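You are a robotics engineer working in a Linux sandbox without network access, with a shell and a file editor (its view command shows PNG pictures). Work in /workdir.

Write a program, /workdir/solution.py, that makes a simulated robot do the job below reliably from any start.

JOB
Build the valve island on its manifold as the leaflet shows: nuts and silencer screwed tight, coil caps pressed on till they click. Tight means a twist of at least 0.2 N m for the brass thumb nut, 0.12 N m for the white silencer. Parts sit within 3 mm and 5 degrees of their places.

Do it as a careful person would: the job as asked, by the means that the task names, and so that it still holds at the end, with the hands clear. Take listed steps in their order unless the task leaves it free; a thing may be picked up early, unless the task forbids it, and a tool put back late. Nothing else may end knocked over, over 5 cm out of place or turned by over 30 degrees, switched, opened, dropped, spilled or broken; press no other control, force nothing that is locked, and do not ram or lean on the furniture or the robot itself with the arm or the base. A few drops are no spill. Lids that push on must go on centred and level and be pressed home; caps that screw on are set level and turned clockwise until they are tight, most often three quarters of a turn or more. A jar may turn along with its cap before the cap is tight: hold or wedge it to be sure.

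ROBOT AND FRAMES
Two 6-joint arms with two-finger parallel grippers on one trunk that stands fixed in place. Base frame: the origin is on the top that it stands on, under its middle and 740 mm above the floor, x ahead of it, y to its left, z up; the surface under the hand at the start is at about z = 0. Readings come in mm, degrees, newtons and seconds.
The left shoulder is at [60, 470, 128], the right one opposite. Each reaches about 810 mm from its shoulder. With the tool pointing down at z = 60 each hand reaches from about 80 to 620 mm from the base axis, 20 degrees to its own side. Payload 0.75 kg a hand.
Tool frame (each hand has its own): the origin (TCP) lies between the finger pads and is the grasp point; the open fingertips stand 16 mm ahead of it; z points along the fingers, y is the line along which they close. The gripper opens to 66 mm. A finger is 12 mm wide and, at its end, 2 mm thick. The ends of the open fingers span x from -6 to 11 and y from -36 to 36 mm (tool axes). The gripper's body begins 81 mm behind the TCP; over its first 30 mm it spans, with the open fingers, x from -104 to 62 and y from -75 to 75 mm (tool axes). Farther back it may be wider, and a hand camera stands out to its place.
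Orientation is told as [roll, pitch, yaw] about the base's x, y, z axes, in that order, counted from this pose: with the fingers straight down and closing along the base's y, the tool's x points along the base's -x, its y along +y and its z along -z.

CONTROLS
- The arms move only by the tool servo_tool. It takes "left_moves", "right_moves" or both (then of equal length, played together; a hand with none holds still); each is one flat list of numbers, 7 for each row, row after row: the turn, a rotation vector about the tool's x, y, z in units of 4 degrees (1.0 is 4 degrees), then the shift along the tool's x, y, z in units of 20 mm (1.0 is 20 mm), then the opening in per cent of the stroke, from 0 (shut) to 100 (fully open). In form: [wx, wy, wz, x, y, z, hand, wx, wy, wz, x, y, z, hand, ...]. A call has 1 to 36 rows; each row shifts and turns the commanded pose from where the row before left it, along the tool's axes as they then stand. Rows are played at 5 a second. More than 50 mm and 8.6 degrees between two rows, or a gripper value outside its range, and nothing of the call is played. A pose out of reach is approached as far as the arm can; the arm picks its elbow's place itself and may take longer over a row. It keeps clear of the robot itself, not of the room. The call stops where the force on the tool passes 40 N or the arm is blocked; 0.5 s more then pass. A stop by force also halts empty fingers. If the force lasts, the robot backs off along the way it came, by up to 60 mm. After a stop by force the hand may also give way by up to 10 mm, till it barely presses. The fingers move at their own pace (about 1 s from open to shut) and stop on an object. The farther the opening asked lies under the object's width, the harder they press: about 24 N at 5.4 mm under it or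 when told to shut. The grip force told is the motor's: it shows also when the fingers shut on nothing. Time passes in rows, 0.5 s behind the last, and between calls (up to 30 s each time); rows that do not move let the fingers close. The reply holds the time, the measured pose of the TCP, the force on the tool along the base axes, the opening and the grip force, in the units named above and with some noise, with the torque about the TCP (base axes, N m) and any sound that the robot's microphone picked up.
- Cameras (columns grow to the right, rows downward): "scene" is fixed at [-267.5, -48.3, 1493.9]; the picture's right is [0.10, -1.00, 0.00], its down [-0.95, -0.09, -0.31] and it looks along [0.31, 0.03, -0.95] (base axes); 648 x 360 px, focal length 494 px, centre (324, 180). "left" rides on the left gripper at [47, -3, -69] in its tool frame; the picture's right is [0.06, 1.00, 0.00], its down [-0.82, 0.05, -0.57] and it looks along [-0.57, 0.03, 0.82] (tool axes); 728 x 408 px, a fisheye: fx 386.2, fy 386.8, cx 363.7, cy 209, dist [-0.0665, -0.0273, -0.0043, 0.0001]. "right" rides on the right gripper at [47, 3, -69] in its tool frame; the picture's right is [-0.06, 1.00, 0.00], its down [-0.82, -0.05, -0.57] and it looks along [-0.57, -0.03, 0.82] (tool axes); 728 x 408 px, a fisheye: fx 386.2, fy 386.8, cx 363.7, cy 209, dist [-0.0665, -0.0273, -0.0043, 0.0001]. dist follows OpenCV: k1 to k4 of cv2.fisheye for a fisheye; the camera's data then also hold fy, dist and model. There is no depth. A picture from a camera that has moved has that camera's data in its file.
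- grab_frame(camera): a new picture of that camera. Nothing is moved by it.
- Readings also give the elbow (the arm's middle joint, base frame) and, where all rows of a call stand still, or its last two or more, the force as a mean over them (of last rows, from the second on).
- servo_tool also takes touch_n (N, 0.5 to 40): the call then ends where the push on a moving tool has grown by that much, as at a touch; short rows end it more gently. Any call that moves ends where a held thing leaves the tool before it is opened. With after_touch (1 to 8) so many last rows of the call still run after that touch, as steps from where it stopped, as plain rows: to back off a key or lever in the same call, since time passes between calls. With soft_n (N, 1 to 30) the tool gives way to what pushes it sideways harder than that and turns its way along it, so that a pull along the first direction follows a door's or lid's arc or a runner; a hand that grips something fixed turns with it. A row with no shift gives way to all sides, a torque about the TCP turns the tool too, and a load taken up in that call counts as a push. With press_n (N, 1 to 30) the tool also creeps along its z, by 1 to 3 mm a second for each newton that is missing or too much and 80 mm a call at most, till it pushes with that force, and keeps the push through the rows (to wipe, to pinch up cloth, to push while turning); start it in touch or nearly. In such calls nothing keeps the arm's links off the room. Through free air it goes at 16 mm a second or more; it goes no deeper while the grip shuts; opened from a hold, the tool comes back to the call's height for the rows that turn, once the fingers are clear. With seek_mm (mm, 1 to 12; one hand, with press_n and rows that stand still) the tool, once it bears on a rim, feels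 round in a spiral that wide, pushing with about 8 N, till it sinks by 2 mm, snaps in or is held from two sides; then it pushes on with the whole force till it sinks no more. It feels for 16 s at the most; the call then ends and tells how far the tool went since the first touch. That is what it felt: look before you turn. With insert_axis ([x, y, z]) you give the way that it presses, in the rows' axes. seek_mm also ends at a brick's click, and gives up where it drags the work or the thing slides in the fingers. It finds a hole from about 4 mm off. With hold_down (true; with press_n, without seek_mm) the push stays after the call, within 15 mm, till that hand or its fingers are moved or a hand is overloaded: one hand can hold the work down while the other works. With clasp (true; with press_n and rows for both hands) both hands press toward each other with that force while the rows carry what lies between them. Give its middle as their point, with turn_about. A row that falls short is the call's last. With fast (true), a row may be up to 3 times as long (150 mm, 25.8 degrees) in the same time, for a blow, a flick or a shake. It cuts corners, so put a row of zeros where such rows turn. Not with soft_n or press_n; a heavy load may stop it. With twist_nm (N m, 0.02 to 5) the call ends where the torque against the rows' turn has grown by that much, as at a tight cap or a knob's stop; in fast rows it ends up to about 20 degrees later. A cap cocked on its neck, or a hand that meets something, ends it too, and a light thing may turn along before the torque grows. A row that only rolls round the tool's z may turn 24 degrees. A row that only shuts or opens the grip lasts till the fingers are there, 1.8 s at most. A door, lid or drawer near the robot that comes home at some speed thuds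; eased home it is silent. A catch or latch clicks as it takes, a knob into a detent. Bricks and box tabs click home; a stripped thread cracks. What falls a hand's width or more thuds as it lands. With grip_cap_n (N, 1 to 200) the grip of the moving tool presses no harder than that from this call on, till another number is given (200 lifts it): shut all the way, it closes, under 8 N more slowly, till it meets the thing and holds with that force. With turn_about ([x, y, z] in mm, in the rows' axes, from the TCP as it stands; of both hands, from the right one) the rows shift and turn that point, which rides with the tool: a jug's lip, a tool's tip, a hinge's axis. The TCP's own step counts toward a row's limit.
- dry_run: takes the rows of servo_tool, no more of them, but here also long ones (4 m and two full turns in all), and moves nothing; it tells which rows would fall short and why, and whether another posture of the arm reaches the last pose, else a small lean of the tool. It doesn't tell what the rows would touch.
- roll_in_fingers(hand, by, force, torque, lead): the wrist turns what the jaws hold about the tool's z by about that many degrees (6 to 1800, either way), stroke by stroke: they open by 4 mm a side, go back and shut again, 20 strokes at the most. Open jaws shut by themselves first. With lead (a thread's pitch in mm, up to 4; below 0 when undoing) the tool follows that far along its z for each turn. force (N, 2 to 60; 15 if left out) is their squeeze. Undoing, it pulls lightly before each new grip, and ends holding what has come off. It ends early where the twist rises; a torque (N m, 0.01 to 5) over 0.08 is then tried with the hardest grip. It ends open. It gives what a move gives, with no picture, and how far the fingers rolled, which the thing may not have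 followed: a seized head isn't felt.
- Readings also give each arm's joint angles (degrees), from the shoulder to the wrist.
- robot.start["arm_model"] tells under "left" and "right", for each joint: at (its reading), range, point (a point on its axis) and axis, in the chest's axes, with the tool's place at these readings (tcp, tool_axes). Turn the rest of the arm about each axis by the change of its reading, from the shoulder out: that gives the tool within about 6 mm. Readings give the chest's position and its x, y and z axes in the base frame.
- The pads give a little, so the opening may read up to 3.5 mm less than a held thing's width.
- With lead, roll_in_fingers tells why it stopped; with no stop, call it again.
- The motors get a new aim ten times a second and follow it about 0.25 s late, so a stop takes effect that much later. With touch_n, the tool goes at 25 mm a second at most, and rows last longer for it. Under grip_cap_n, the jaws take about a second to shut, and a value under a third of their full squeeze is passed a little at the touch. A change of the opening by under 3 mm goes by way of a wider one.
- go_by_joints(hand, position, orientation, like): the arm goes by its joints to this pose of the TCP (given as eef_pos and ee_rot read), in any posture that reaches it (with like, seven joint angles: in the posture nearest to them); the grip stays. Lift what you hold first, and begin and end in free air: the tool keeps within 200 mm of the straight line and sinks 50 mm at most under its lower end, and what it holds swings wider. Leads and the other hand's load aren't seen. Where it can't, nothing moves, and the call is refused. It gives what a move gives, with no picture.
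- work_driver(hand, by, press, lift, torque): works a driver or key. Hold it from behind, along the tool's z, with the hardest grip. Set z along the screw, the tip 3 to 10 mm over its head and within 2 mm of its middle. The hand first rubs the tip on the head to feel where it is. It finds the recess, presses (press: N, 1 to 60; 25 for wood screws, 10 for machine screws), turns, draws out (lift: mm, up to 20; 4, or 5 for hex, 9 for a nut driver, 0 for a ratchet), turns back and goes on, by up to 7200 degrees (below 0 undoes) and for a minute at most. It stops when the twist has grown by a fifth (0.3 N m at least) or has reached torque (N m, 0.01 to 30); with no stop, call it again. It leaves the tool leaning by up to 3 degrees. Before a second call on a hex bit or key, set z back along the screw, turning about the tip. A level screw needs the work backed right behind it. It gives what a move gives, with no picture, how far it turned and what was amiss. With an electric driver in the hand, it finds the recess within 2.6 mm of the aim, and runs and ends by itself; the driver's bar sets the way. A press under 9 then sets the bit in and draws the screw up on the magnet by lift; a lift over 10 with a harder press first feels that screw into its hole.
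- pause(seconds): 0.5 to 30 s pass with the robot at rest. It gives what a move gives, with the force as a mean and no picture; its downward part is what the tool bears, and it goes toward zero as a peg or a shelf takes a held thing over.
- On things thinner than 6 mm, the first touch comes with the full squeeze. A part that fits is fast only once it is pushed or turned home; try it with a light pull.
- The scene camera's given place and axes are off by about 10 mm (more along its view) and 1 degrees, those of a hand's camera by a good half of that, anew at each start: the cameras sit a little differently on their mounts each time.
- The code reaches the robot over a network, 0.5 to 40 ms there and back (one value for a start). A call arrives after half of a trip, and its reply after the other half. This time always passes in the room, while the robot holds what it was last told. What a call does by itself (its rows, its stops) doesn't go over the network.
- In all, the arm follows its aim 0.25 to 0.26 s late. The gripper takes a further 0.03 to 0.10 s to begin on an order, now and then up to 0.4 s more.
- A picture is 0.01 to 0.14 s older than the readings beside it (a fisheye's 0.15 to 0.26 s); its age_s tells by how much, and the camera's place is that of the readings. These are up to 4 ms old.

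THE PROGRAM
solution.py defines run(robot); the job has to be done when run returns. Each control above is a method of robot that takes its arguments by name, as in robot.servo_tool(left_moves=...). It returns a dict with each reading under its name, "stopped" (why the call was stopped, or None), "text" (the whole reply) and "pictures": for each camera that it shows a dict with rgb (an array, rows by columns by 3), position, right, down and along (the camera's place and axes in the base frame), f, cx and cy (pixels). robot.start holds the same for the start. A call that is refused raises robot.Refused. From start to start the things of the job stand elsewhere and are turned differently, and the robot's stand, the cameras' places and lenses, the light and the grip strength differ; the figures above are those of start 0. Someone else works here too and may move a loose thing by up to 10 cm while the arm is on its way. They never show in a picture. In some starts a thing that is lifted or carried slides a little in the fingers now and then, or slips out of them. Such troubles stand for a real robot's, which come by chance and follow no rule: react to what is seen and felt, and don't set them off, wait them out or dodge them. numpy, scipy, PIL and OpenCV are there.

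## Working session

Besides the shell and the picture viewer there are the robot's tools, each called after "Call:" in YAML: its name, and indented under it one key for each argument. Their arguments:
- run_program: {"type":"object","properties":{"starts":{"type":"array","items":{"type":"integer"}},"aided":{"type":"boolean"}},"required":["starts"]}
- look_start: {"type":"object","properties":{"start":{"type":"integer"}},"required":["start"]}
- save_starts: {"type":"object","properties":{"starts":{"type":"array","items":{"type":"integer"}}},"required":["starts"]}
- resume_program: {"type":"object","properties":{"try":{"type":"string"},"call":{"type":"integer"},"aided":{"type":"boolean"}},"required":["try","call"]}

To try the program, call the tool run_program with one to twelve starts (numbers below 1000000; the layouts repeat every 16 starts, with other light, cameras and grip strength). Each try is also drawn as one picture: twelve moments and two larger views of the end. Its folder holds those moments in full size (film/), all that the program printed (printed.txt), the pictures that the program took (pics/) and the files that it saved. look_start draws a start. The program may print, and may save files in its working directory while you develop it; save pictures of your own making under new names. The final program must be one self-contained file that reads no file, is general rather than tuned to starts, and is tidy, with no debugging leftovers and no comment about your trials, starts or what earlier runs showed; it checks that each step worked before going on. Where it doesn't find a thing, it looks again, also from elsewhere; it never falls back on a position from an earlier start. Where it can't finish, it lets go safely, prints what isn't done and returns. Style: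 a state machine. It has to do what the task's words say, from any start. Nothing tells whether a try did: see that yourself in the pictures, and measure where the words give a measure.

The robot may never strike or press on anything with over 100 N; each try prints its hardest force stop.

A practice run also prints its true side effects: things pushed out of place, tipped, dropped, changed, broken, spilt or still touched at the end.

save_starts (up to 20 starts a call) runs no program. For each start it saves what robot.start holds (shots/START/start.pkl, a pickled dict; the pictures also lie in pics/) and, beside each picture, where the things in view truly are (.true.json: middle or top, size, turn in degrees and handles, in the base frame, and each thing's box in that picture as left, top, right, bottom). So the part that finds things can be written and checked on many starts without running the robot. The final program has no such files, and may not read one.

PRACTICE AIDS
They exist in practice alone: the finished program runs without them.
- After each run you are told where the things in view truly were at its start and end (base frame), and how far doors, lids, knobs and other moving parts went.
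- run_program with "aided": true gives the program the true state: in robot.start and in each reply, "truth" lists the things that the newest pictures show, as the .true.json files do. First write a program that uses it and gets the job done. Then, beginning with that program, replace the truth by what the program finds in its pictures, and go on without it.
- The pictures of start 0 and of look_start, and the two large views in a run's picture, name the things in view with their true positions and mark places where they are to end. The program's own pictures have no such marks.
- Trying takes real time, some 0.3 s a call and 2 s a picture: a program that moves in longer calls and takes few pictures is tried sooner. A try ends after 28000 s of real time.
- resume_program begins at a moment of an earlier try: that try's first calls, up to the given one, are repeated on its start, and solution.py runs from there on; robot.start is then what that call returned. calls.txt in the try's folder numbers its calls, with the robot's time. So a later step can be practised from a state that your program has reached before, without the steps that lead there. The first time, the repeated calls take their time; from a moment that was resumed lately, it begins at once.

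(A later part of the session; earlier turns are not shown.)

```bash
cd /workdir && cat src/d_arm.py src/e_plan.py
```

```text
from c_vision import *


# ----------------------------------------------------------------------------------------------------- arms

class Trouble(Exception):
    """A step that did not work."""


class Seated(Trouble):
    """The twist has risen while a part was turned."""


class FellShort(Trouble):
    """The robot has kept the arm from a pose."""


class Arm:
    """One arm, moved by world poses. Its joints come to rest short of their aims, which is allowed for here."""

    STROKE = 66.0
    FRICTION = np.array([0.1, 0.8, 0.35, 0.12, 0.15, 0.15]) * DEG
    SAG = np.array([0, 1.05, 0.55, 0, -0.1, 0]) * DEG

    def __init__(self, robot, side):
        self.robot, self.side, self.sounds = robot, side, ""
        mount = inverse(tool_reading(robot.start, side)) @ camera_reading(robot.start["pictures"][side])
        self.calibration = Calibration(side, mount)
        self.read(robot.start)
        self.opening, self.sag = self.STROKE, self.SAG
        self.aim, self.goal, self.ways, self.aim_known = self.q, self.q, np.zeros(6), False

    def read(self, reply):
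        self.reply, self.width = reply, reply[self.side + "_width"]
        self.q = joints_for(self.side, tool_reading(reply, self.side))
        self.sounds += str(reply.get("heard") or "")
        return reply

    @property
    def pose(self):
        return self.calibration.tool(self.q)

    @property
    def meant(self):
        """Where the tool was last sent."""
        return self.calibration.tool(self.goal)

    @property
    def twist(self):
        """The torque that the tool feels against a clockwise turn."""
        return -tool_reading(self.reply, self.side)[:3, 2] @ self.reply[self.side + "_ft_torque"]

    @property
    def push(self):
        """The force with which the tool presses down."""
        return self.reply[self.side + "_force"][2]

    @property
    def bears(self):
        """Whether the tool presses down harder than the joints' friction explains."""
        return self.push > 10

    @property
    def shoulder(self):
        return apply(self.calibration.base, SHOULDERS[self.side])

    def reaches(self, pose):
        q = self.calibration.joints(pose)
        return bool(((q > JOINT_RANGE[0]) & (q < JOINT_RANGE[1])).all())

    def radius(self, places):
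        return np.linalg.norm((places - self.shoulder)[..., :2], axis=-1)

    def wrist(self, pose):
        """The way from the shoulder to the wrist with the tool at this pose."""
        return apply(pose, (0, 0, -HAND)) - self.shoulder

    def headroom(self, pose):
        """How far the tool can be lifted from this pose before the arm is stretched."""
        wrist = self.wrist(pose)
        return np.sqrt(max(601 ** 2 - wrist[:2] @ wrist[:2], 0)) - wrist[2]

    def admits(self, pose, margin):
        """Asks the robot whether the tool may come down on this pose, moved by the margin toward the nearest of its posts."""
        ways = [(post - pose[:3, 3]) * (1, 1, 0) for post in (self.shoulder, self.calibration.base[:3, 3])]
        way = min(ways, key=np.linalg.norm)
        pose = shift(*margin * way / np.linalg.norm(way)) @ pose
        aims = [self.calibration.joints(shift(z=height) @ pose) - self.sag for height in (120, 80, 50, 25, 0)]
        moves = [self.step(*pair) for pair in itertools.pairwise([*np.linspace(self.aim, aims[0], 9), *aims[1:]])]
        text = self.robot.dry_run(**self.rows(moves, self.opening))["text"]
        return f" {len(moves)} (" not in text or "other arm" in text

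    def look(self):
        self.data = self.robot.grab_frame(camera=self.side)["pictures"][self.side]
        return self.calibration.picture(self.data, self.width)

    def step(self, before, after):
        return to_vector(inverse(forward(self.side, before)) @ forward(self.side, after))

    def rows(self, moves, opening):
        rows = [[*np.round(move / spread(4, 20), 8), 100 * opening / self.STROKE] for move in moves]
        return {self.side + "_moves": np.ravel(rows).tolist()}

    def servo(self, moves, **options):
        return self.read(self.robot.servo_tool(**self.rows(moves, self.opening), **options))

    def play(self, aims, **options):
        """Sends these joint aims as rows of the tool."""
        moves = []
        for aim in aims:
            sizes = np.linalg.norm(self.step(self.aim, aim).reshape(2, 3), axis=1) / (8 * DEG, 45)
            rolls_only = np.array_equal(aim[:5], self.aim[:5])
            count = 1 + int(abs(aim[5] - self.aim[5]) / (23 * DEG) if rolls_only else sizes.max())
            moves += [self.step(*pair) for pair in itertools.pairwise(np.linspace(self.aim, aim, count + 1))]
            self.aim = aim
        for first in range(0, len(moves), 36):
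            reply = self.servo(moves[first:first + 36], **options)
            if reply["stopped"]:
                self.name_aim()
                raise Seated() if "torque grew" in reply["stopped"] else Trouble(reply["stopped"])
            if "out of reach" in reply["text"]:
                self.name_aim()
                raise FellShort(f"the {self.side} arm fell short")

    def name_aim(self):
        """Sets the aim anew to where the tool rests; a stop or a search leaves it unknown."""
        self.aim, self.goal, self.ways = self.q - self.sag, self.q, np.zeros(6)
        pose = forward(self.side, self.aim) @ DOWN
        try:
            self.read(self.robot.go_by_joints(
                hand=self.side, position=pose[:3, 3].tolist(), like=self.reply[self.side + "_joint angles"],
                orientation=Rotation.from_matrix(pose[:3, :3]).as_euler("xyz", degrees=True).tolist()))
            self.aim_known = True
        except self.robot.Refused:
            self.aim, self.aim_known = self.q, False

    def follow(self, poses, learn=0.0):
        """Goes through these poses, a row each. A move that ends in free air can learn how the joints sag."""
        self.follow_joints([self.calibration.joints(pose) for pose in poses], learn)

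    def follow_joints(self, path, learn):
        start, aims = self.goal, [self.aim]
        for q in path:
            moving = np.abs(q - self.goal) > 0.04 * DEG
            self.ways = np.where(moving, np.sign(q - self.goal), self.ways)
            self.goal = np.where(moving, q, self.goal)
            aims.append(np.where(moving, q - self.sag + self.ways * self.FRICTION, aims[-1]))
        self.play(aims[1:] + aims[-1:])
        if learn and np.abs(self.q - self.goal).max() > 4 * DEG:
            self.name_aim()
            raise Trouble(f"the {self.side} arm is not where it was sent")
        lesson = learn * (self.aim_known and not self.bears) * (self.q - self.goal) * (self.goal != start)
        self.sag = np.clip(self.sag + lesson, self.SAG - 1.5 * DEG, self.SAG + 1.5 * DEG)

    def glide(self, goal, step=5.0):
        """Goes straight to a pose nearby, by step a row."""
        self.follow(straight_way(self.meant, goal, step))

    def lift(self, height, step=6.0):
        self.glide(shift(z=np.clip(self.headroom(self.meant), 0, height)) @ self.meant, step)

    def land(self, goal, tolerance, tries=4):
        """Comes down on the goal till it is that near sideways; every joint arrives the same way each time."""
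        swing, drop = np.array([0.45, 0, 0, -1.0, 0, 1.0]) * DEG, np.clip(self.headroom(goal), 6, 13)
        for _ in range(tries):
            path = [self.calibration.joints(shift(z=share * drop) @ goal) - aside * swing
                    for share, aside in ((1, 1), (1, 1), (0.77, 0.6), (0.54, 0.25), (0.35, 0), (0.15, 0), (0, 0))]
            rows = 1 + int(np.linalg.norm(self.meant[:3, 3] - goal[:3, 3] - drop * UP) / 12)
            self.follow_joints([*np.linspace(self.goal, path[0], rows + 1)[1:-1], *path], learn=0.6)
            if apart(self.pose, goal) < tolerance or self.bears:
                return

    def relaxed(self):
        """Returns the aim that takes the load off what the tool touches, and makes it the goal."""
        self.goal, self.ways = self.q, np.zeros(6)
        return self.q - self.sag

    def grip(self, opening, rows=3, aim=None, **options):
        self.opening = float(np.clip(opening, 0, self.STROKE))
        self.play([self.aim if aim is None else aim] * rows, **options)

    def roll_to(self, angle, step=22 * DEG, **options):
        """Turns the last joint alone, by step a row, and rests there."""
        angles = np.linspace(self.aim[5], angle, 2 + int(abs(angle - self.aim[5]) / step))
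        self.goal = np.r_[self.goal[:5], angle]
        self.play([np.r_[self.aim[:5], each] for each in (*angles[1:], angle, angle)], **options)

    def seek(self):
        """Presses down lightly and feels round for a hole; tells whether the tool sank."""
        down, height = -tool_reading(self.reply, self.side)[2, :3], self.pose[2, 3]
        self.servo(np.zeros((4, 6)), press_n=12, seek_mm=4, insert_axis=down.tolist())
        self.name_aim()
        return self.pose[2, 3] < height - 2
from d_arm import *


# ------------------------------------------------------------------------------------------------- planning

SUPPLE_REACH = 586.0  # With the wrist farther from the shoulder, the arm is too stiff and sticky to fit a part.


@dataclass(eq=False)
class Part:
    kind: Kind
    pose: np.ndarray
    mounted: bool = False
    fast: bool = False  # Whether it has clicked home or is tight.
    confirmed: bool = False  # Whether it has just been seen from several sides.
    dropped: bool = False  # Whether it may have fallen over.
    tried: list = field(default_factory=list)  # The tool's poses with which it was not taken.


def find_parts(pictures, kind, count, things, least, shunned=(), near=None):
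    """Up to so many parts of this kind with at least that support, besides the known things and the shunned poses."""
    tried, found = list(shunned), []
    for _, seed in spot_bar(pictures, things) if kind is BAR else spot(pictures, kind, things, near):
        if len(found) >= count + 8 or sum(each.support > 0.65 for each in found) >= count:
            break
        if (any(apart(seed, pose) < max(12, 0.15 * kind.length) for pose in tried)
                or kind is not BAR and clearance(apply(seed, [3 * UP]), things) < 6):
            continue
        tried.append(seed)
        shown = [len(picture.edge_rows(kind.shape, seed, things, 3)) / np.linalg.norm(picture.eye - seed[:3, 3])
                 for picture in pictures]
        views = [pictures[i] for i in np.argsort(shown)[::-1][:3] if shown[i] > 0.4 * max(shown)]
        if views:
            found.append(identify(views, kind, seed, things))
    parts = []
    for each in sorted(found, key=lambda each: -each.support):
        if each.support > least and all(apart(each.pose, part.pose) > 0.8 * kind.width for part in parts):
            parts.append(Part(kind, each.pose))
    return parts[:count]


class BareTable:
    """The places of the table that some picture has shown bare."""

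    def __init__(self):
        xs, ys = (np.arange(low, high, 3) for low, high in TABLE.T)
        self.points = grid(xs, ys, [0]).reshape(len(xs), len(ys), 3)
        self.bare = np.zeros((len(xs), len(ys)), bool)

    def add(self, picture):
        colours, seen = picture.colours(self.points)
        rough = cv2.morphologyEx(colours.mean(2), cv2.MORPH_GRADIENT, np.ones((3, 3)))
        near = np.linalg.norm(self.points - picture.eye, axis=2) < 520
        even = seen & near & (rough < 0.07) & (np.ptp(colours, axis=2) < 0.07) & (np.abs(colours.mean(2) - 0.95) < 0.3)
        self.bare |= cv2.erode(even.astype(np.uint8), np.ones((5, 5))) > 0

    def at(self, points):
        cells = np.clip(np.round((points[:, :2] - TABLE[0]) / 3).astype(int), 0, np.array(self.bare.shape) - 1)
        return self.bare[tuple(cells.T)]


def around(pose, things, radius=170.0):
    """The things that a hand at this pose might touch."""
    return [(shape, own) for shape, own in things if apart(pose, own) < radius + np.linalg.norm(shape.bounds)]


def alike(kind, pose):
    """The poses in which the part would stand just as in this one."""
    count = kind.ends or 12
    return [pose @ turn(2, 2 * np.pi * k / count) for k in range(count)]


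def lean_and_yaw(tool):
    """Splits the tool's turn into a yaw of the upright tool and the rotation vector that then leans it."""
    lean = turn_onto(-UP, tool[:3, 2])
    return lean, heading(from_vector([*-lean, 0, 0, 0]) @ tool @ DOWN)


def crossing(arm, goal, via, step):
    """The tool's poses on a level way to over the goal, straight but for a bend over via, with the wrist kept in range."""
    (lean, yaw), (last_lean, last_yaw) = lean_and_yaw(arm.meant), lean_and_yaw(goal)
    change = arm.calibration.joints(goal) - arm.goal
    swing = last_yaw - yaw + 2 * np.pi * np.round((change[0] - change[5] - last_yaw + yaw) / (2 * np.pi))
    corners = np.array([arm.meant[:2, 3], *([] if via is None else [via]), goal[:2, 3]])
    along = np.r_[0, np.cumsum(np.linalg.norm(np.diff(corners, axis=0), axis=1) + 1e-6)]
    count = 2 + int(max(along[-1] / step, abs(swing) / (7 * DEG), np.linalg.norm(last_lean - lean) / (4 * DEG)))
    return [from_vector([*lean + share * (last_lean - lean), *(np.interp(share * along[-1], along, c) for c in corners.T),
                         min(arm.meant[2, 3], goal[2, 3])]) @ turn(2, yaw + share * swing) @ DOWN
            for share in np.linspace(0, 1, count)]


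def clear_lift(arm, pose, points, things, floor, margin):
    """How far the pose must be lifted for these points of the tool to clear the things, and the room then left."""
    points, things, most = apply(pose, points), around(pose, things), min(arm.headroom(pose), 330 - pose[2, 3])
    lift = max(0, floor - points[:, 2].min())
    while True:
        lift = min(lift, most)
        room = min(clearance(points + lift * UP, things, margin), points[:, 2].min() + lift - 5)
        if room >= margin or lift == most:
            return lift, room
        lift += max(6, margin - room)


def route(arm, goal, points, things, floor, step, margin=15.0):
    """The poses of a way to the goal that keeps these points of the tool over the floor and clear of the things."""
    best, least = None, np.inf
    for via in (None, *itertools.product((-220, -120, 0), (-340, -200, 0, 200, 340))):
        poses, lifts = crossing(arm, goal, via, step), []
        cost = step * len(poses) + 60 * (via is not None)
        for pose in poses:
            if cost < least:
                lift, room = clear_lift(arm, pose, points, things, floor, margin)
                cost += step * lift / 100 + 8 * (margin - room) if room > 2 else np.inf
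                lifts.append(lift)
        if cost < least:
            for end, pose in ((0, arm.meant), (-1, goal)):
                lifts[end] = max(lifts[end], pose[2, 3] - poses[end][2, 3])
            slopes = 16 * np.abs(np.subtract.outer(range(len(poses)), range(len(poses))))
            poses = [shift(z=min(lift, arm.headroom(pose))) @ pose for lift, pose in zip((lifts - slopes).max(1), poses)]
            if all(map(arm.reaches, poses[1:-1])):
                best, least = poses, cost
    if best is None:
        raise Trouble(f"the {arm.side} arm has no free way")
    return best


def standing(pose):
    """The pose without a tilt that is too small to matter."""
    return level(pose) if tilt(pose) < 6 * DEG else pose


def clears_table(tool, width):
    """Whether the fingertips at most touch the table, and the rest of the hand stays well over it."""
    points = apply(tool, hand_points(width))
    return points[:, 2].min() > -3 and points[np.linalg.norm(points - tool[:3, 3], axis=1) > 60, 2].min() > 10


@dataclass(eq=False)
class Grasp:
    """A way to take a part; grip and reach are the tool's poses in the part's frame."""
    arm: Arm
    part: Part
    grip: np.ndarray  # Once the fingers have straightened the part.
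    reach: np.ndarray  # As they come down.
    span: int  # The part's size between them.
    depth: float  # How far they go down beside it.
    score: float
    fitting: bool = False  # Whether the part can be fitted when held so.

    @property
    def width(self):
        square = min(1.0, self.grip[:3, 1] @ self.reach[:3, 1])
        return round(self.span / square + 16 * np.sqrt(1 - square ** 2))

    @property
    def drags(self):
        """Whether the part is taken too far from its middle to be lifted."""
        return self.part.kind is BAR and abs(self.grip[0, 3]) > 25

    @property
    def tool(self):
        """The tool's pose for taking the part, lifted where an open finger would else be in the table."""
        tool = standing(self.part.pose) @ self.reach
        return shift(z=max(0, -apply(tool, hand_points(self.width + 10))[:, 2].min())) @ tool

    def room(self, things):
        """The room round the open hand as it takes the part, and the opening that leaves the most."""
        tool, openings = shift(z=3) @ self.tool, [min(self.width + gap, Arm.STROKE) for gap in (16, 10, 6)]
        return max((min((each - self.width) / 2, clearance(apply(tool, hand_points(each)), things)), each) for each in openings)

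    def landing(self):
        """How to lay the part on the table: upright (0) if the hand can, else half-way there (1), else as it lies (2)."""
        kind = self.part.kind
        for rank, posture in enumerate(kind.postures[:2]):
            for pose in alike(kind, posture) + ([] if kind.falls else alike(kind, kind.lying(DOWN))):
                if abs((pose @ self.grip)[2, 1]) < 0.1 and clears_table(pose @ self.grip, self.span + 8):
                    return rank, pose
        return 2, kind.lying(self.tool @ inverse(self.grip))


def upright_grasps(arm, part, pitches, awkward):
    """Square grasps by the middle; the awkward ones are skewed or off the middle, for parts that are hard to get at."""
    kind, places, skews, hold = part.kind, part.kind.places, (0,), part.kind.hold
    if awkward and kind is BAR:
        places = (-115, -100, -70, -40, 40, 70, 100, 115)
    elif awkward:
        places, hold = (0, -0.28 * kind.length, 0.28 * kind.length), max(hold, kind.top - 10)
        skews = (0, -20, 20, -38, 38) if kind.ends else (0,)
    yaws = np.arange(0, 360, 180 if kind.ends else 30) * DEG
    for yaw, pitch, place, skew in itertools.product(yaws, sorted({*pitches, *kind.leans}), places, skews):
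        along = shift(x=place) @ turn(2, yaw) if kind.ends else turn(2, yaw) @ shift(x=place)
        grip = shift(z=hold + 4 * abs(np.sin(pitch * DEG))) @ along @ turn(1, pitch * DEG) @ DOWN @ shift(*-TIPS)
        cost = abs(pitch) / (8 if pitch in kind.leans else 4) + min(abs(place), 20) / 8 + abs(skew) / 8
        yield Grasp(arm, part, grip, about(apply(grip, TIPS), turn(2, skew * DEG)) @ grip, kind.width, kind.top - hold,
                    -cost, pitch in kind.leans and not awkward)


def fallen_grasps(arm, part):
    """Grasps on the handles of a part that lies anyhow, with the fingers closing level."""
    kind = part.kind
    for (x, z, axis, span), pose in itertools.product(kind.handles, alike(kind, part.pose)):
        middle, across = apply(pose, (x, 0, z)), pose[:3, axis]
        if abs(across[2]) > (0.65 if kind.ends or axis == 2 else 0.27):
            continue
        for sign, pitch in itertools.product((1, -1), steps(60, 7.5)):
            yaw = np.arctan2(-sign * across[0], sign * across[1])
            tool = tool_pose(middle, yaw, pitch * DEG) @ shift(*4 * UP - TIPS)
            straight = about(middle, from_vector([*turn_onto(sign * across, tool[:3, 1]), 0, 0, 0])) @ part.pose
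            grip = inverse(straight) @ tool
            if kind.shape.distance(apply(grip, hand_points(span + 4))).min() > 0.5:
                cost = abs(pitch) / 20 + np.hypot(x, z - kind.top / 2) / 20 + 4 * abs(across[2])
                yield Grasp(arm, part, grip, inverse(part.pose) @ tool, span, 20, -cost, kind is SILENCER and grip[2, 2] < -0.55)


def grasps(arms, part, things, pitches=(0, -15, 15, -30, 30, -45, 45, -60, 60), awkward=False):
    """The ways to take the part where it is, best first."""
    found, things, upright = [], around(part.pose, things, 170 + part.kind.length / 2), tilt(standing(part.pose)) == 0
    for arm in arms:
        for grasp in upright_grasps(arm, part, pitches, awkward) if upright else () if awkward else fallen_grasps(arm, part):
            tool = grasp.tool
            if arm.headroom(tool) > 50 and arm.reaches(tool) and arm.reaches(shift(z=50) @ tool) and clears_table(tool, grasp.span):
                room = grasp.room(things)[0]
                strain = (max(0, abs(arm.calibration.joints(tool)[5]) / DEG - 135) / 10
                          + max(0, np.linalg.norm(arm.wrist(tool)) - 565) / 6)
                failed = sum(max(0, tool[:3, 0] @ other[:3, 0]) ** 4 for other in part.tried)
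                grasp.score += min(room, 6) - strain - 3 * failed
                found += [grasp] if room > 1 else []
    return sorted(found, key=lambda grasp: -grasp.score)


def room_to_put(arm, span, tool, things, above):
    """How much room the opened hand has at this pose; below zero if it cannot come down there from above."""
    if not (arm.reaches(tool) and arm.reaches(shift(z=above) @ tool)):
        return -1.0
    return clearance(apply(shift(z=4) @ tool, hand_points(span + 8)), things, 8)


def turning_pose(arm, kind, seat):
    """The upright pose on a round part's axis with the last joint at zero."""
    pose = tool_pose(seat[:3, 3] + (kind.hold + 16) * UP)
    return pose @ turn(2, -arm.calibration.joints(pose)[5])


def best_seat(arm, kind, grip, seat, things):
    """Of the ways round that the part may sit, the one that suits this grip best: (room, pose)."""
    if kind.twist and not arm.reaches(shift(z=40) @ turning_pose(arm, kind, seat)):
        return -1.0, seat
    things = around(seat, things)
    options = [(room_to_put(arm, kind.width, pose @ grip, things, kind.entry + 17), pose) for pose in alike(kind, seat)
               if np.linalg.norm(arm.wrist(shift(z=kind.entry) @ pose @ grip)) < SUPPLE_REACH]
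    return max(options, key=lambda option: option[0] + np.cos(heading(option[1] @ grip @ DOWN)), default=(-1.0, seat))


def fits_directly(grasp, seat, things):
    return grasp.fitting and best_seat(grasp.arm, grasp.part.kind, grasp.grip, seat, things)[0] > 1


def detour(grasp, seat, things):
    """How far from its seat this grasp leaves the part: 0 if it fits it, 1 if it moves it, more if it turns it over."""
    if fits_directly(grasp, seat, things):
        return 0
    return 1 if tilt(standing(grasp.part.pose)) == 0 else 2 + grasp.landing()[0]


def drag_spots(grasp, things):
    """The poses to which the bar can be drawn along itself or swung about its far end, nearest first."""
    start, sign = standing(grasp.part.pose), np.sign(grasp.grip[0, 3])
    least = min(clearance(apply(start, BAR.points), things), 3) - 1
    for pull, swing in sorted(itertools.product(range(0, 140, 20), steps(24, 3)), key=lambda move: move[0] + 5 * abs(move[1])):
        pose = start @ shift(x=sign * pull) @ about((-sign * BAR.length / 2, 0, 0), turn(2, swing * DEG))
        if all(clearance(apply(each, BAR.points), things) > least
               and room_to_put(grasp.arm, BAR.width, each @ grasp.grip, things, 50) > 1 for each in straight_way(start, pose, 10)):
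            yield pose


def table_spots(grasp, taker, seat, things, bare):
    """The poses on the bare table where the part can be laid within the reach of the taker, handiest first."""
    arm, kind, posture = grasp.arm, grasp.part.kind, grasp.landing()[1]
    places = grid(np.arange(-330, 120, 8), steps(500, 8), [0])
    places = places[bare.at(places) & (arm.radius(places) > 260) & (taker.radius(places) > 260)]
    far = np.maximum(arm.radius(places), taker.radius(places))
    ways = np.linalg.norm(places - seat[:3, 3], axis=1) + np.linalg.norm(places - grasp.part.pose[:3, 3], axis=1)
    places = places[far < 600][np.argsort((np.maximum(far, 500) + 0.1 * ways)[far < 600])]
    outline, margin = grid(steps(kind.length / 2 + 3, 3), steps(kind.width / 2 + 9, 3), [0]), 40 if grasp.part.dropped else 15
    for place, yaw in itertools.product(places, np.arange(0, 360, 30) * DEG):
        pose = shift(*place) @ turn(2, yaw)
        if (bare.at(apply(pose, outline)).all() and clearance(apply(pose @ posture, kind.points), things, 50) > margin
                and room_to_put(arm, grasp.span, pose @ posture @ grasp.grip, things, 60) > 5):
            yield pose @ posture
```

```bash
cd /workdir && head -c 29000 src/f_job.py
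```

```text
from e_plan import *


# -------------------------------------------------------------------------------------------------- the job

# Poses of the right tool in the base frame (x, y, z, yaw and pitch in degrees); the left one's are mirrored.
PARK = (270, -410, 270, 0, 10)
FINGER_VIEW = (250, -250, 220, 0, 25)
FIRST_VIEWS = [(300, -120, 240, 15, 10), (240, -110, 290, 30, 10), (300, -220, 280, 80, 15), (220, -140, 330, 10, 10)]
SURVEY_VIEWS = [(220, -140, 340, -90, 30), (300, -420, 300, -90, 30), (340, -380, 300, -30, 15),
                (300, -300, 300, 60, 15), (300, -300, 300, 120, 15), (240, -110, 290, 30, 10)]
AMPLE = 14.0


class Job:
    """The state machine: each state is a method that returns the next one."""

    PATIENCE = 60  # How many states one step of the leaflet may take.

    def __init__(self, robot):
        self.robot = robot
        self.arms = [Arm(robot, side) for side in SHOULDERS]
        self.steps, self.parts, self.fixed, self.bare = leaflet_steps(), [], {}, BareTable()
        self.shunned = {kind: [] for kind in KINDS}
        self.arm, self.part, self.grasp, self.grip, self.spot, self.seat = None, None, None, None, None, None
        self.effort, self.rounds, self.calibrated = 0, 0, False

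    def run(self, state):
        while state and self.effort < self.PATIENCE:
            self.effort += 1
            try:
                state = state()
            except (Trouble, self.robot.Refused) as trouble:
                print(f"Trouble: {trouble}")
                state = self.recover
        self.finish()

    # -- moving and looking

    def things(self, *but):
        return [*self.fixed.items(), *((part.kind.shape, part.pose) for part in self.parts if part not in but)]

    def holds(self):
        return (self.grip is not None and self.arm.opening == 0
                and max(self.grasp.span - 4, 1) < self.arm.width < self.grasp.width + 4)

    def view_pose(self, arm, view):
        x, y, z, yaw, pitch = view
        sign = -1 if arm.side == "left" else 1
        return arm.calibration.base @ tool_pose((x, sign * y, z), sign * yaw * DEG, pitch * DEG)

    def use(self, arm):
        """Makes this the working arm, with the other one out of its way."""
        if self.arm not in (None, arm):
            self.travel(self.view_pose(self.arm, PARK))
        self.arm = arm

    def travel(self, goal, opening=Arm.STROKE, floor=80):
        """Goes to the goal: low and slowly with a part, else over the floor and with the fingers set on the way."""
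        arm = self.arm
        if not arm.aim_known:
            arm.name_aim()
        if self.grip is None:
            poses = route(arm, goal, hand_points(opening)[::2], self.things(), floor, step=30)
            arm.follow(straight_way(arm.meant, poses[0], 15))
            arm.opening, rise = opening, []
        else:
            points = np.r_[hand_points(self.grasp.span)[::2], apply(inverse(self.grip), self.part.kind.points)]
            poses = route(arm, goal, points, self.things(self.part), floor=24, step=18)
            rise = straight_way(arm.meant, poses[0], 12)
        arm.follow(rise + poses[1:] + straight_way(poses[-1], goal, 15), learn=0.5)

    def hand_room(self, pose):
        """The room round the open hand at this pose, up to what is ample; below zero if the pose is out of reach."""
        return clearance(apply(pose, hand_points(Arm.STROKE)), self.things(), AMPLE) if self.arm.reaches(pose) else -1

    def gaze(self, point, yaw, pitch, distance, low=0.2):
        """The tool's pose that has this point so far under the picture's middle; 0.2 is between the open fingers."""
        pose = tool_pose((0, 0, 0), yaw, pitch)
        return shift(*point - apply(pose @ self.arm.calibration.mount, (0, low * distance, distance))) @ pose

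    def look_at(self, point, distance, yaws, pitches=(0, -15, 15, -30), low=0.2):
        """A list with a picture of the point, taken along the first of these yaws that the arm can manage."""
        for yaw, pitch, farther in itertools.product(yaws, pitches, (0, 50, -30)):
            pose = self.gaze(point, yaw, pitch * DEG, distance + farther, low)
            if self.hand_room(pose) == AMPLE and self.arm.headroom(pose) > 10:
                with suppress(Trouble):
                    self.travel(pose)
                    return [self.arm.look()]
        return []

    def look_across(self, pose):
        """Pictures of the whole bar from both its sides."""
        return [picture for side in (-90, 90) for picture in self.look_at(
            pose[:3, 3], 200, heading(pose) + (side + np.array([0, 25, -25, 50, -50])) * DEG, low=-0.25)]

    # -- getting to know the arms and the table

    def calibrate(self):
        for arm in self.arms:
            self.use(arm)
            self.travel(self.view_pose(arm, PARK))
        for arm in self.arms:
            self.use(arm)
            self.fixed = {ROBOT: arm.calibration.base}
            self.find_fingers()
            self.find_world()
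            self.travel(self.view_pose(arm, PARK))
            self.arm = None
        self.fixed[ROBOT], self.calibrated = self.arms[0].calibration.base, True
        return self.survey

    def find_fingers(self):
        arm = self.arm
        for view in (FINGER_VIEW, *SURVEY_VIEWS):
            self.travel(self.view_pose(arm, view))
            shots = []
            for opening in (23, Arm.STROKE):
                arm.grip(opening)
                arm.look()
                shots.append((arm.data, arm.width))
            if arm.calibration.see_fingers(shots):
                return
        raise Trouble(f"the {arm.side} camera does not show the fingers")

    def find_world(self):
        arm, calibration = self.arm, self.arm.calibration
        for view in FIRST_VIEWS:
            self.travel(self.view_pose(arm, view))
            picture = arm.look()
            found = find_manifold(picture)
            if found.support > 0.7:
                break
        else:
            raise Trouble("the manifold was not found")
        calibration.see_manifold(arm.data, picture, found)
        self.fixed = {ROBOT: calibration.base, MANIFOLD: np.eye(4), LEAFLET: shift(x=120) @ LEAFLET_LEAN}
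        sign = 1 if arm.side == "left" else -1
        for yaw, pitch, distance in ((70, 0, 225), (0, 5, 195), (-60, 10, 215), (20, -15, 200), (120, 15, 215)):
            views = (self.gaze(np.array([0, sign * y, DECK]), -sign * yaw * DEG, pitch * DEG, distance) for y in range(40, 140, 10))
            goal = next((pose for pose in views if arm.reaches(shift(z=15) @ pose) and self.hand_room(pose) == AMPLE), None)
            if goal is not None:
                self.travel(goal)
                self.see_manifold(arm.look(), 20)
        if len(calibration.sightings) < 4:
            raise Trouble(f"the {arm.side} arm could not be calibrated")

    def see_manifold(self, picture, slack):
        views, offsets = [(picture, MANIFOLD)], steps(slack, 2)
        start = scan(views, [turn(2, yaw * DEG) for yaw in steps(4, 2)], grid(offsets, offsets, [0]), 2, every=3)[0][1]
        found = fit(views, start, spread(3, 15), reaches=(12, 10, 8, 6, 4, 3, 2, 2))
        if found.support > 0.65:
            self.arm.calibration.see_manifold(self.arm.data, picture, found)

    def look_around(self):
        """Pictures of the whole table, each time from other places."""
        pictures, aside = [], np.array([25, -20, -15, 20, 0]) * (0, 1, -1)[self.rounds % 3]
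        self.rounds += 1
        for arm in sorted(self.arms, key=lambda arm: arm is not self.arm):
            self.use(arm)
            shots = []
            for view in SURVEY_VIEWS:
                if arm.reaches(self.view_pose(arm, view + aside)):
                    self.travel(self.view_pose(arm, view + aside))
                    shots.append(arm.look())
            table = grid(np.arange(-400, 130, 20), steps(560, 20), [0])
            arm.calibration.grey = np.median(np.concatenate(
                [colours[seen] * shot.grey for shot in shots for colours, seen in [shot.colours(table)]]), axis=0)
            for shot in shots:
                shot.grey = arm.calibration.grey
                self.bare.add(shot)
            pictures += shots
        return pictures

    def missing(self, kind):
        return kind.count - sum(part.kind is kind for part in self.parts)

    def survey(self):
        """Looks over the table for the parts that are not known, and once more for those that did not show."""
        pictures = []
        for least in (0.55, 0.42):
            pictures += self.look_around()
            self.fixed[LEAFLET] = find_leaflet(pictures)
            for kind in filter(self.missing, KINDS):
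                self.parts += find_parts(pictures, kind, self.missing(kind), self.things(), least, self.shunned[kind])
            if not any(map(self.missing, KINDS)):
                break
        self.fixed[BAR_REST] = find_bar_rest(pictures)
        for kind in filter(self.missing, KINDS):
            self.shunned[kind].clear()
        return self.choose

    # -- one part after another

    def choose(self):
        """Picks the part for the next step and a way to take it; it goes by way of the table if it must."""
        if not self.steps:
            return None
        kind, seat = self.steps[0]
        candidates = [part for part in self.parts if part.kind is kind and not part.mounted]
        if not candidates:
            self.effort += 10
            return self.survey
        for grasp in itertools.islice(self.options(candidates, seat), 10):
            direct = grasp.part.kind is kind and fits_directly(grasp, seat, self.things(grasp.part))
            spot = None if direct else self.relay_spot(grasp)
            if direct or spot is not None:
                self.part, self.grasp, self.spot, self.seat = grasp.part, grasp, spot, None
                return self.approach
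        self.part = candidates[self.effort % len(candidates)]
        self.effort += 6
        raise Trouble(f"no {kind.name} can be taken")

    def options(self, candidates, seat):
        """The grasps to try: plain ones, then awkward ones, then those for a loose part that is in the fingers' way."""
        def worth(grasp):
            part = grasp.part
            return (grasp.score - 20 * detour(grasp, seat, self.things(part)) + 100 * part.dropped
                    + 3 * (part is self.part) - apart(part.pose, seat) / 200)

        for awkward, margin in ((False, 6), (True, 6), (True, 1), (True, -3)):
            found = [grasp for part in candidates for grasp in grasps(self.arms, part, self.things(part), awkward=awkward)]
            yield from (grasp for grasp in sorted(found, key=worth, reverse=True) if grasp.arm.admits(grasp.tool, margin))
        for part, other in itertools.product(candidates, self.parts):
            if not other.mounted and other.kind is not part.kind and apart(part.pose, other.pose) < 200:
                if grasps(self.arms, part, self.things(part, other)):
                    yield from grasps(self.arms, other, self.things(other))[:4]

    def relay_spot(self, grasp):
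        """A pose in which the arm can lay the part down, and from which there is a shorter way to its seat."""
        kind, things = grasp.part.kind, self.things(grasp.part)
        seat = next(seat for each, seat in self.steps if each is kind)
        now = max(1, detour(grasp, seat, things))
        taker = min(self.arms, key=lambda arm: arm.radius(seat[:3, 3])) if now == 1 else grasp.arm
        spots = drag_spots(grasp, things) if grasp.drags else table_spots(grasp, taker, seat, things, self.bare)
        if kind is BAR and not grasp.drags:
            rests = alike(BAR, shift(z=REST_HEIGHT) @ self.fixed[BAR_REST] @ grasp.landing()[1])
            spots = itertools.chain((pose for pose in rests if room_to_put(grasp.arm, BAR.width, pose @ grasp.grip, things, 60) > 3
                                     and clearance(apply(shift(z=3) @ pose, BAR.points), things) > 2), spots)
        for pose in itertools.islice(spots, 60):
            takers = self.arms if kind is BAR else [taker]
            if any(each.score > 2.5 - now and detour(each, seat, things) < now for each in grasps(takers, Part(kind, pose), things, ())):
                return pose
        return None

    def approach(self):
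        """Looks at the part and its neighbours from just above."""
        part, grasp, kind = self.part, self.grasp, self.part.kind
        self.use(grasp.arm)
        tool, pictures = grasp.tool, []
        part.tried.append(tool)
        if kind is BAR and not part.confirmed:
            pictures = self.look_across(part.pose)
        views = (shift(z=15) @ tool @ shift(x=back, z=-lift) for lift in range(30, 150, 10) for back in (20, 10, 0))
        goal = max(views, key=self.hand_room)
        if self.hand_room(goal) < 3:
            raise Trouble(f"there is no view of the {kind.name}")
        self.travel(goal)
        pictures.append(self.arm.look())
        found = identify(pictures, kind, part.pose, self.things(part))
        if found.support > 0.5:
            part.pose = part.pose if kind is BAR and part.confirmed else found.pose
        elif not part.confirmed:
            return self.search
        part.confirmed = False
        for other in self.parts:
            if other is not part and not other.mounted and other.kind is not BAR and apart(other.pose, part.pose) < 70:
                found = examine(pictures, other.kind, other.pose, self.things(other))
                other.pose = found.pose if found.support > 0.65 and found.points > 60 else other.pose
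        self.bare.add(pictures[-1])
        new = grasp.tool
        if (apart(new, tool) < 15 and new[:3, 0] @ tool[:3, 0] > np.cos(15 * DEG) and self.arm.reaches(new)
                and grasp.room(self.things(part))[0] > 0.8):
            return self.pick
        part.tried.pop()
        return self.choose

    def pick(self):
        arm, part, kind = self.arm, self.part, self.part.kind
        tool = self.grasp.tool
        over = shift(z=self.grasp.depth + 5) @ tool
        self.travel(shift(z=13) @ over, self.grasp.room(self.things(part))[1], floor=0)
        arm.land(over, 1.2, tries=3)
        if not arm.bears:
            with suppress(FellShort):
                arm.glide(tool, 4)
        if arm.pose[2, 3] - tool[2, 3] > 7:
            raise Trouble(f"the fingers cannot get down beside the {kind.name}")
        arm.grip(0, rows=4, aim=arm.relaxed(), grip_cap_n=200)
        # The fingers centre and straighten the part; only its place along and up them is left as it was.
        off = to_vector(inverse(arm.pose) @ part.pose @ self.grasp.grip) * (0, 1, 0, 1, 0, 1)
        self.grip = self.grasp.grip @ inverse(from_vector(off))
        if not self.holds():
            raise Trouble(f"the fingers missed the {kind.name}")
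        part.tried.clear()
        if self.grasp.drags:
            return self.drag
        arm.lift(25)
        return self.mount if self.spot is None else self.put_down

    def see_held(self, picture):
        """Finds how the part sits in the fingers, where it may have slid or tipped."""
        if not self.holds():
            raise Trouble(f"the {self.part.kind.name} has left the fingers")
        kind, tool = self.part.kind, picture.pose @ inverse(self.arm.calibration.mount)
        views, pose, pads = [(picture, kind.shape)], tool @ inverse(self.grip), tool @ shift(4, 0, 12)
        tipped = [pads @ turn(1, angle * DEG) @ inverse(pads) @ pose for angle in steps(10, 2 if kind is BAR else 5)]
        starts = scan(views, tipped, grid(steps(7, 0.7), [0], steps(7, 0.7)) @ tool[:3, :3].T, 2.5, every=3)
        fits = [fit(views, start, spread(0.6, 1.5), reaches=(6, 4, 3, 2, 2)) for start in (pose, starts[0][1], starts[1][1])]
        found = max(fits, key=lambda each: each.support + 0.06 * (each is fits[0]))
        self.grip = inverse(found.pose) @ tool
        return found

    def see_island(self, picture, others):
        island = Group([(MANIFOLD, np.eye(4))] + [(part.kind.shape, part.pose) for part in self.parts if part.mounted])
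        return fit([(picture, island)], np.eye(4), spread(0.1, (0.6, 0.6, 0.3)), others, reaches=(5, 4, 3, 2, 2))

    def let_go(self):
        arm = self.arm
        self.part.pose, self.grip = standing(arm.pose @ inverse(self.grip)), None
        arm.play([arm.relaxed()])
        arm.grip(arm.width + 9)

    def back_off(self):
        self.arm.lift(self.grasp.depth + 12)

    def drag(self):
        """Lifts the bar's end a little and draws it to where the middle is free."""
        for pose, height in ((standing(self.part.pose), 6), (self.spot, 6), (self.spot, 0)):
            self.arm.glide(shift(z=height) @ pose @ self.grip, 4)
        self.let_go()
        self.back_off()
        return self.search

    def put_down(self):
        arm = self.arm
        self.travel(shift(z=25) @ self.spot @ self.grip)
        self.see_held(arm.look())
        arm.glide(shift(z=-1.5) @ self.spot @ self.grip, 4)
        self.let_go()
        self.part.pose[2, 3] = self.spot[2, 3]
        self.back_off()
        return self.search if self.part.dropped else self.choose

    def aim_at_seat(self):
        """Looks at the held part and the island; returns the tool's pose that puts the part on its seat."""
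        picture = self.arm.look()
        held = self.see_held(picture)
        return self.see_island(picture, [(self.part.kind.shape, held.pose)]).pose @ self.seat @ self.grip

    def lower(self, goal):
        """Lowers the held part to the goal in stages, till it bears on something."""
        arm = self.arm
        for height in [*np.arange(arm.meant[2, 3] - goal[2, 3] - 7, 0, -8), -2]:
            arm.glide(shift(z=height) @ goal, 3.6)
            if arm.pose[2, 3] - goal[2, 3] - height > 3.5:
                return

    def mount(self):
        """Lowers the held part onto its seat, and feels for the way in where it meets a rim."""
        arm, part, kind = self.arm, self.part, self.part.kind
        self.seat = best_seat(arm, kind, self.grip, self.steps[0][1], self.things(part))[1]
        self.travel(shift(z=kind.entry + 15) @ self.seat @ self.grip)
        arm.sounds = ""

        def stuck():
            return arm.pose[2, 3] - goal[2, 3] > kind.short + 2.5

        for _ in range(3):
            goal = self.aim_at_seat()
            arm.land(shift(z=kind.entry + 2.5) @ goal, 0.7)
            self.lower(goal)
            if stuck():
                goal = self.aim_at_seat()
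            if stuck() and apart(arm.pose, goal) < 3 and arm.seek() and stuck():
                self.lower(shift(*(arm.pose - goal)[:2, 3]) @ goal)
            if not stuck():
                break
            arm.lift(goal[2, 3] + kind.entry + 12 - arm.meant[2, 3])
        else:
            raise Trouble(f"the {kind.name} does not go on")
        part.fast = kind is CAP and self.push_home(12)
        self.let_go()
        if kind.twist:
            return self.screw
        self.back_off()
        return self.check

    def push_home(self, force):
        """Pushes down step by step, up to that force; tells whether the cap has clicked."""
        arm = self.arm
        for _ in range(6):
            if "snap" not in arm.sounds and arm.push < force:
                arm.glide(shift(z=-4) @ arm.meant, 2)
        return "snap" in arm.sounds

    def take_for_turning(self, angle):
        """Takes the round part on its seat anew, upright and with the last joint at this angle."""
        arm, kind = self.arm, self.part.kind
        pose = turning_pose(arm, kind, shift(z=2) @ self.seat) @ turn(2, angle) @ shift(x=-1.5)
        arm.grip(kind.width + 12)
        if np.linalg.norm((arm.meant - pose)[:3, 3]) > 4 or tilt(arm.meant @ DOWN) > 2 * DEG:
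            arm.glide(shift(z=4) @ pose @ turn(2, arm.goal[5] - angle), 3)
        arm.roll_to(angle)
        if apart(arm.pose, pose) > 1.5 or abs(arm.pose[2, 3] - pose[2, 3]) > 2.2:
            arm.land(pose, 1.3, tries=2)
        arm.grip(0, grip_cap_n=kind.squeeze)
        if abs(arm.width - kind.width) > 4:
            raise Trouble(f"the fingers missed the {kind.name}")

    def screw(self):
        """Turns the part down stroke by stroke, till the twist rises."""
        self.effort += 2
        try:
            for _ in range(14):
                self.take_for_turning(-145 * DEG)
                self.arm.roll_to(125 * DEG, step=12 * DEG, twist_nm=0.1)
                if self.arm.twist > 0.14:
                    break
        except Seated:
            pass
        return self.tighten

    def tighten(self):
        """Turns on by small steps, till the wrist feels well over the twist that makes the part tight."""
        arm, kind, twist = self.arm, self.part.kind, 0.0
        ample = 1.25 * kind.twist + 0.07
        for _ in range(3):
            self.take_for_turning(np.clip(arm.goal[5], -145 * DEG, 90 * DEG))
            start, last = arm.pose, arm.goal[5] + 50 * DEG
            while twist < ample and arm.goal[5] < last and apart(arm.pose, start) < 4.5:
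                arm.roll_to(arm.goal[5] + 3.5 * DEG)
                twist = max(twist, arm.twist)
            if not 0.14 < twist < ample:
                break
        arm.grip(kind.width + 12)
        if twist < kind.twist + 0.05:
            return self.screw
        self.part.fast = True
        self.back_off()
        return self.check

    def press(self):
        """Pushes on a cap's top with the shut fingers."""
        arm = self.arm
        top = shift(*self.seat[:3, 3] + CAP.top * UP - arm.meant[:3, 3]) @ arm.meant @ shift(*-TIPS)
        arm.glide(shift(z=14) @ top)
        arm.grip(0, grip_cap_n=200)
        arm.land(shift(z=8) @ top, 1.0)
        arm.glide(shift(z=-3) @ top, 2)
        self.part.fast = self.push_home(18) or arm.push > 15
        arm.lift(22)
        arm.grip(CAP.width + 8)
        return self.check

    def see_seated(self, pictures):
        """The part's pose on the island if the pictures show it over its seat, else None."""
        kind, seat, others = self.part.kind, self.seat, self.things(self.part)
        for picture in pictures:
            island, views = self.see_island(picture, [(kind.shape, seat)]).pose, [(picture, kind.shape)]
            start = scan(views, [island @ seat], grid(steps(3, 0.75), steps(3, 0.75), steps(8, 0.75)), 2, others)[0][1]
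            fits = [fit(views, pose, spread(1, 1), others) for pose in (island @ seat, start)]
            found = max(fits, key=lambda each: each.support + 0.05 * (each is fits[0]))
            off = to_vector(inverse(island @ seat) @ found.pose)
            if (found.support > 0.45 and np.hypot(*off[3:5]) < 2.4 and np.linalg.norm(off[:3]) < 4 * DEG
                    and (abs(off[5]) < 2.4 or (kind.twist or kind is CAP) and not self.part.fast)):
                return inverse(island) @ found.pose
        return None

    def check(self):
        """Looks whether the part sits on its seat, in doubt also from other sides."""
        part, kind, seat = self.part, self.part.kind, self.seat
        pose, yaw = self.see_seated([self.arm.look()]), heading(self.arm.meant @ DOWN)
        for swings in ((0, 30, -30), (70, -70, 45, -45)):
            if pose is None:
                pose = self.see_seated(self.look_at(apply(seat, kind.top * UP), 170, yaw + np.array(swings) * DEG))
        if pose is None and not part.fast:
            print(f"The {kind.name} does not sit on its seat.")
            return self.search
        if not part.fast and (kind.twist or kind is CAP):
            part.pose = pose
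            self.travel(shift(z=30) @ turning_pose(self.arm, kind, seat), kind.width + 12, floor=0)
            return self.screw if kind.twist else self.press
        part.pose, part.mounted = seat if pose is None else shift(*pose[:2, 3], seat[2, 3]) @ turn(2, heading(pose)), True
        self.steps.pop(0)
        self.part, self.seat, self.effort = None, None, 0
        return self.choose

    # -- when something has gone wrong

    def search(self):
        """Looks from three sides round the place where the part was last."""
        part, place, self.seat = self.part, self.part.pose[:3, 3], None
        self.use(min(self.arms, key=lambda arm: arm.radius(place)))
        line = np.arctan2(*(place - self.arm.shoulder)[1::-1])
        pictures = self.look_across(part.pose) if part.kind is BAR else []
        for swing, pitch, distance in ((-85, 0, 220), (85, 0, 220), (40, 25, 290), (-30, 25, 290)):
            pictures += self.look_at(place, distance, line + swing * DEG * np.array([1, 0.6, 0.3]), pitch + np.array([0, -15, 15, -30]), 0)
        self.parts.remove(part)
        found = identify(pictures, part.kind, part.pose, self.things())
        again = [Part(part.kind, found.pose)] if found.support > 0.55 else find_parts(
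            pictures, part.kind, 1, self.things(), 0.55, near=place)
        if not again or len(part.tried) > 4:
            self.shunned[part.kind].append(part.pose)
            self.part, self.effort = None, self.effort + 5
            return self.survey
        part.pose, part.confirmed = again[0].pose, True
        self.parts.append(part)
        return self.choose

    def recover(self):
        """Frees the hand after a trouble, and takes up the work from what can be seen."""
        arm, part = self.arm, self.part
        if self.holds():
            arm.lift(part.kind.entry + 15 if self.seat is not None else 10)
            spot = self.relay_spot(self.grasp)
            self.spot, self.seat = part.pose if spot is None else spot, None
            return self.put_down
        if self.grip is not None:
            last, self.grip = arm.pose @ inverse(self.grip), None
            part.pose = level(last) if self.seat is not None and apart(last, self.seat) < 5 else shift(z=-last[2, 3]) @ level(last)
        arm.grip(max(arm.width + 8, arm.opening))
        arm.lift(40)
        if not self.calibrated:
            self.effort += 15
            return self.calibrate
        if part is None:
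            return self.survey
        return self.check if self.seat is not None and apart(part.pose, self.seat) < 5 else self.search

    def finish(self):
        """Lets go of what is still held, parks the arms and tells what is left."""
        try:
            if self.holds():
                self.recover()()
            self.travel(self.view_pose(self.arm, PARK))
        except (Trouble, self.robot.Refused) as trouble:
            print(f"Trouble: {trouble}")
        print("Not done: " + ", ".join(kind.name for kind, _ in self.steps) if self.steps else "The valve island is built.")


def run(robot):
    job = Job(robot)
    job.run(job.calibrate)
```

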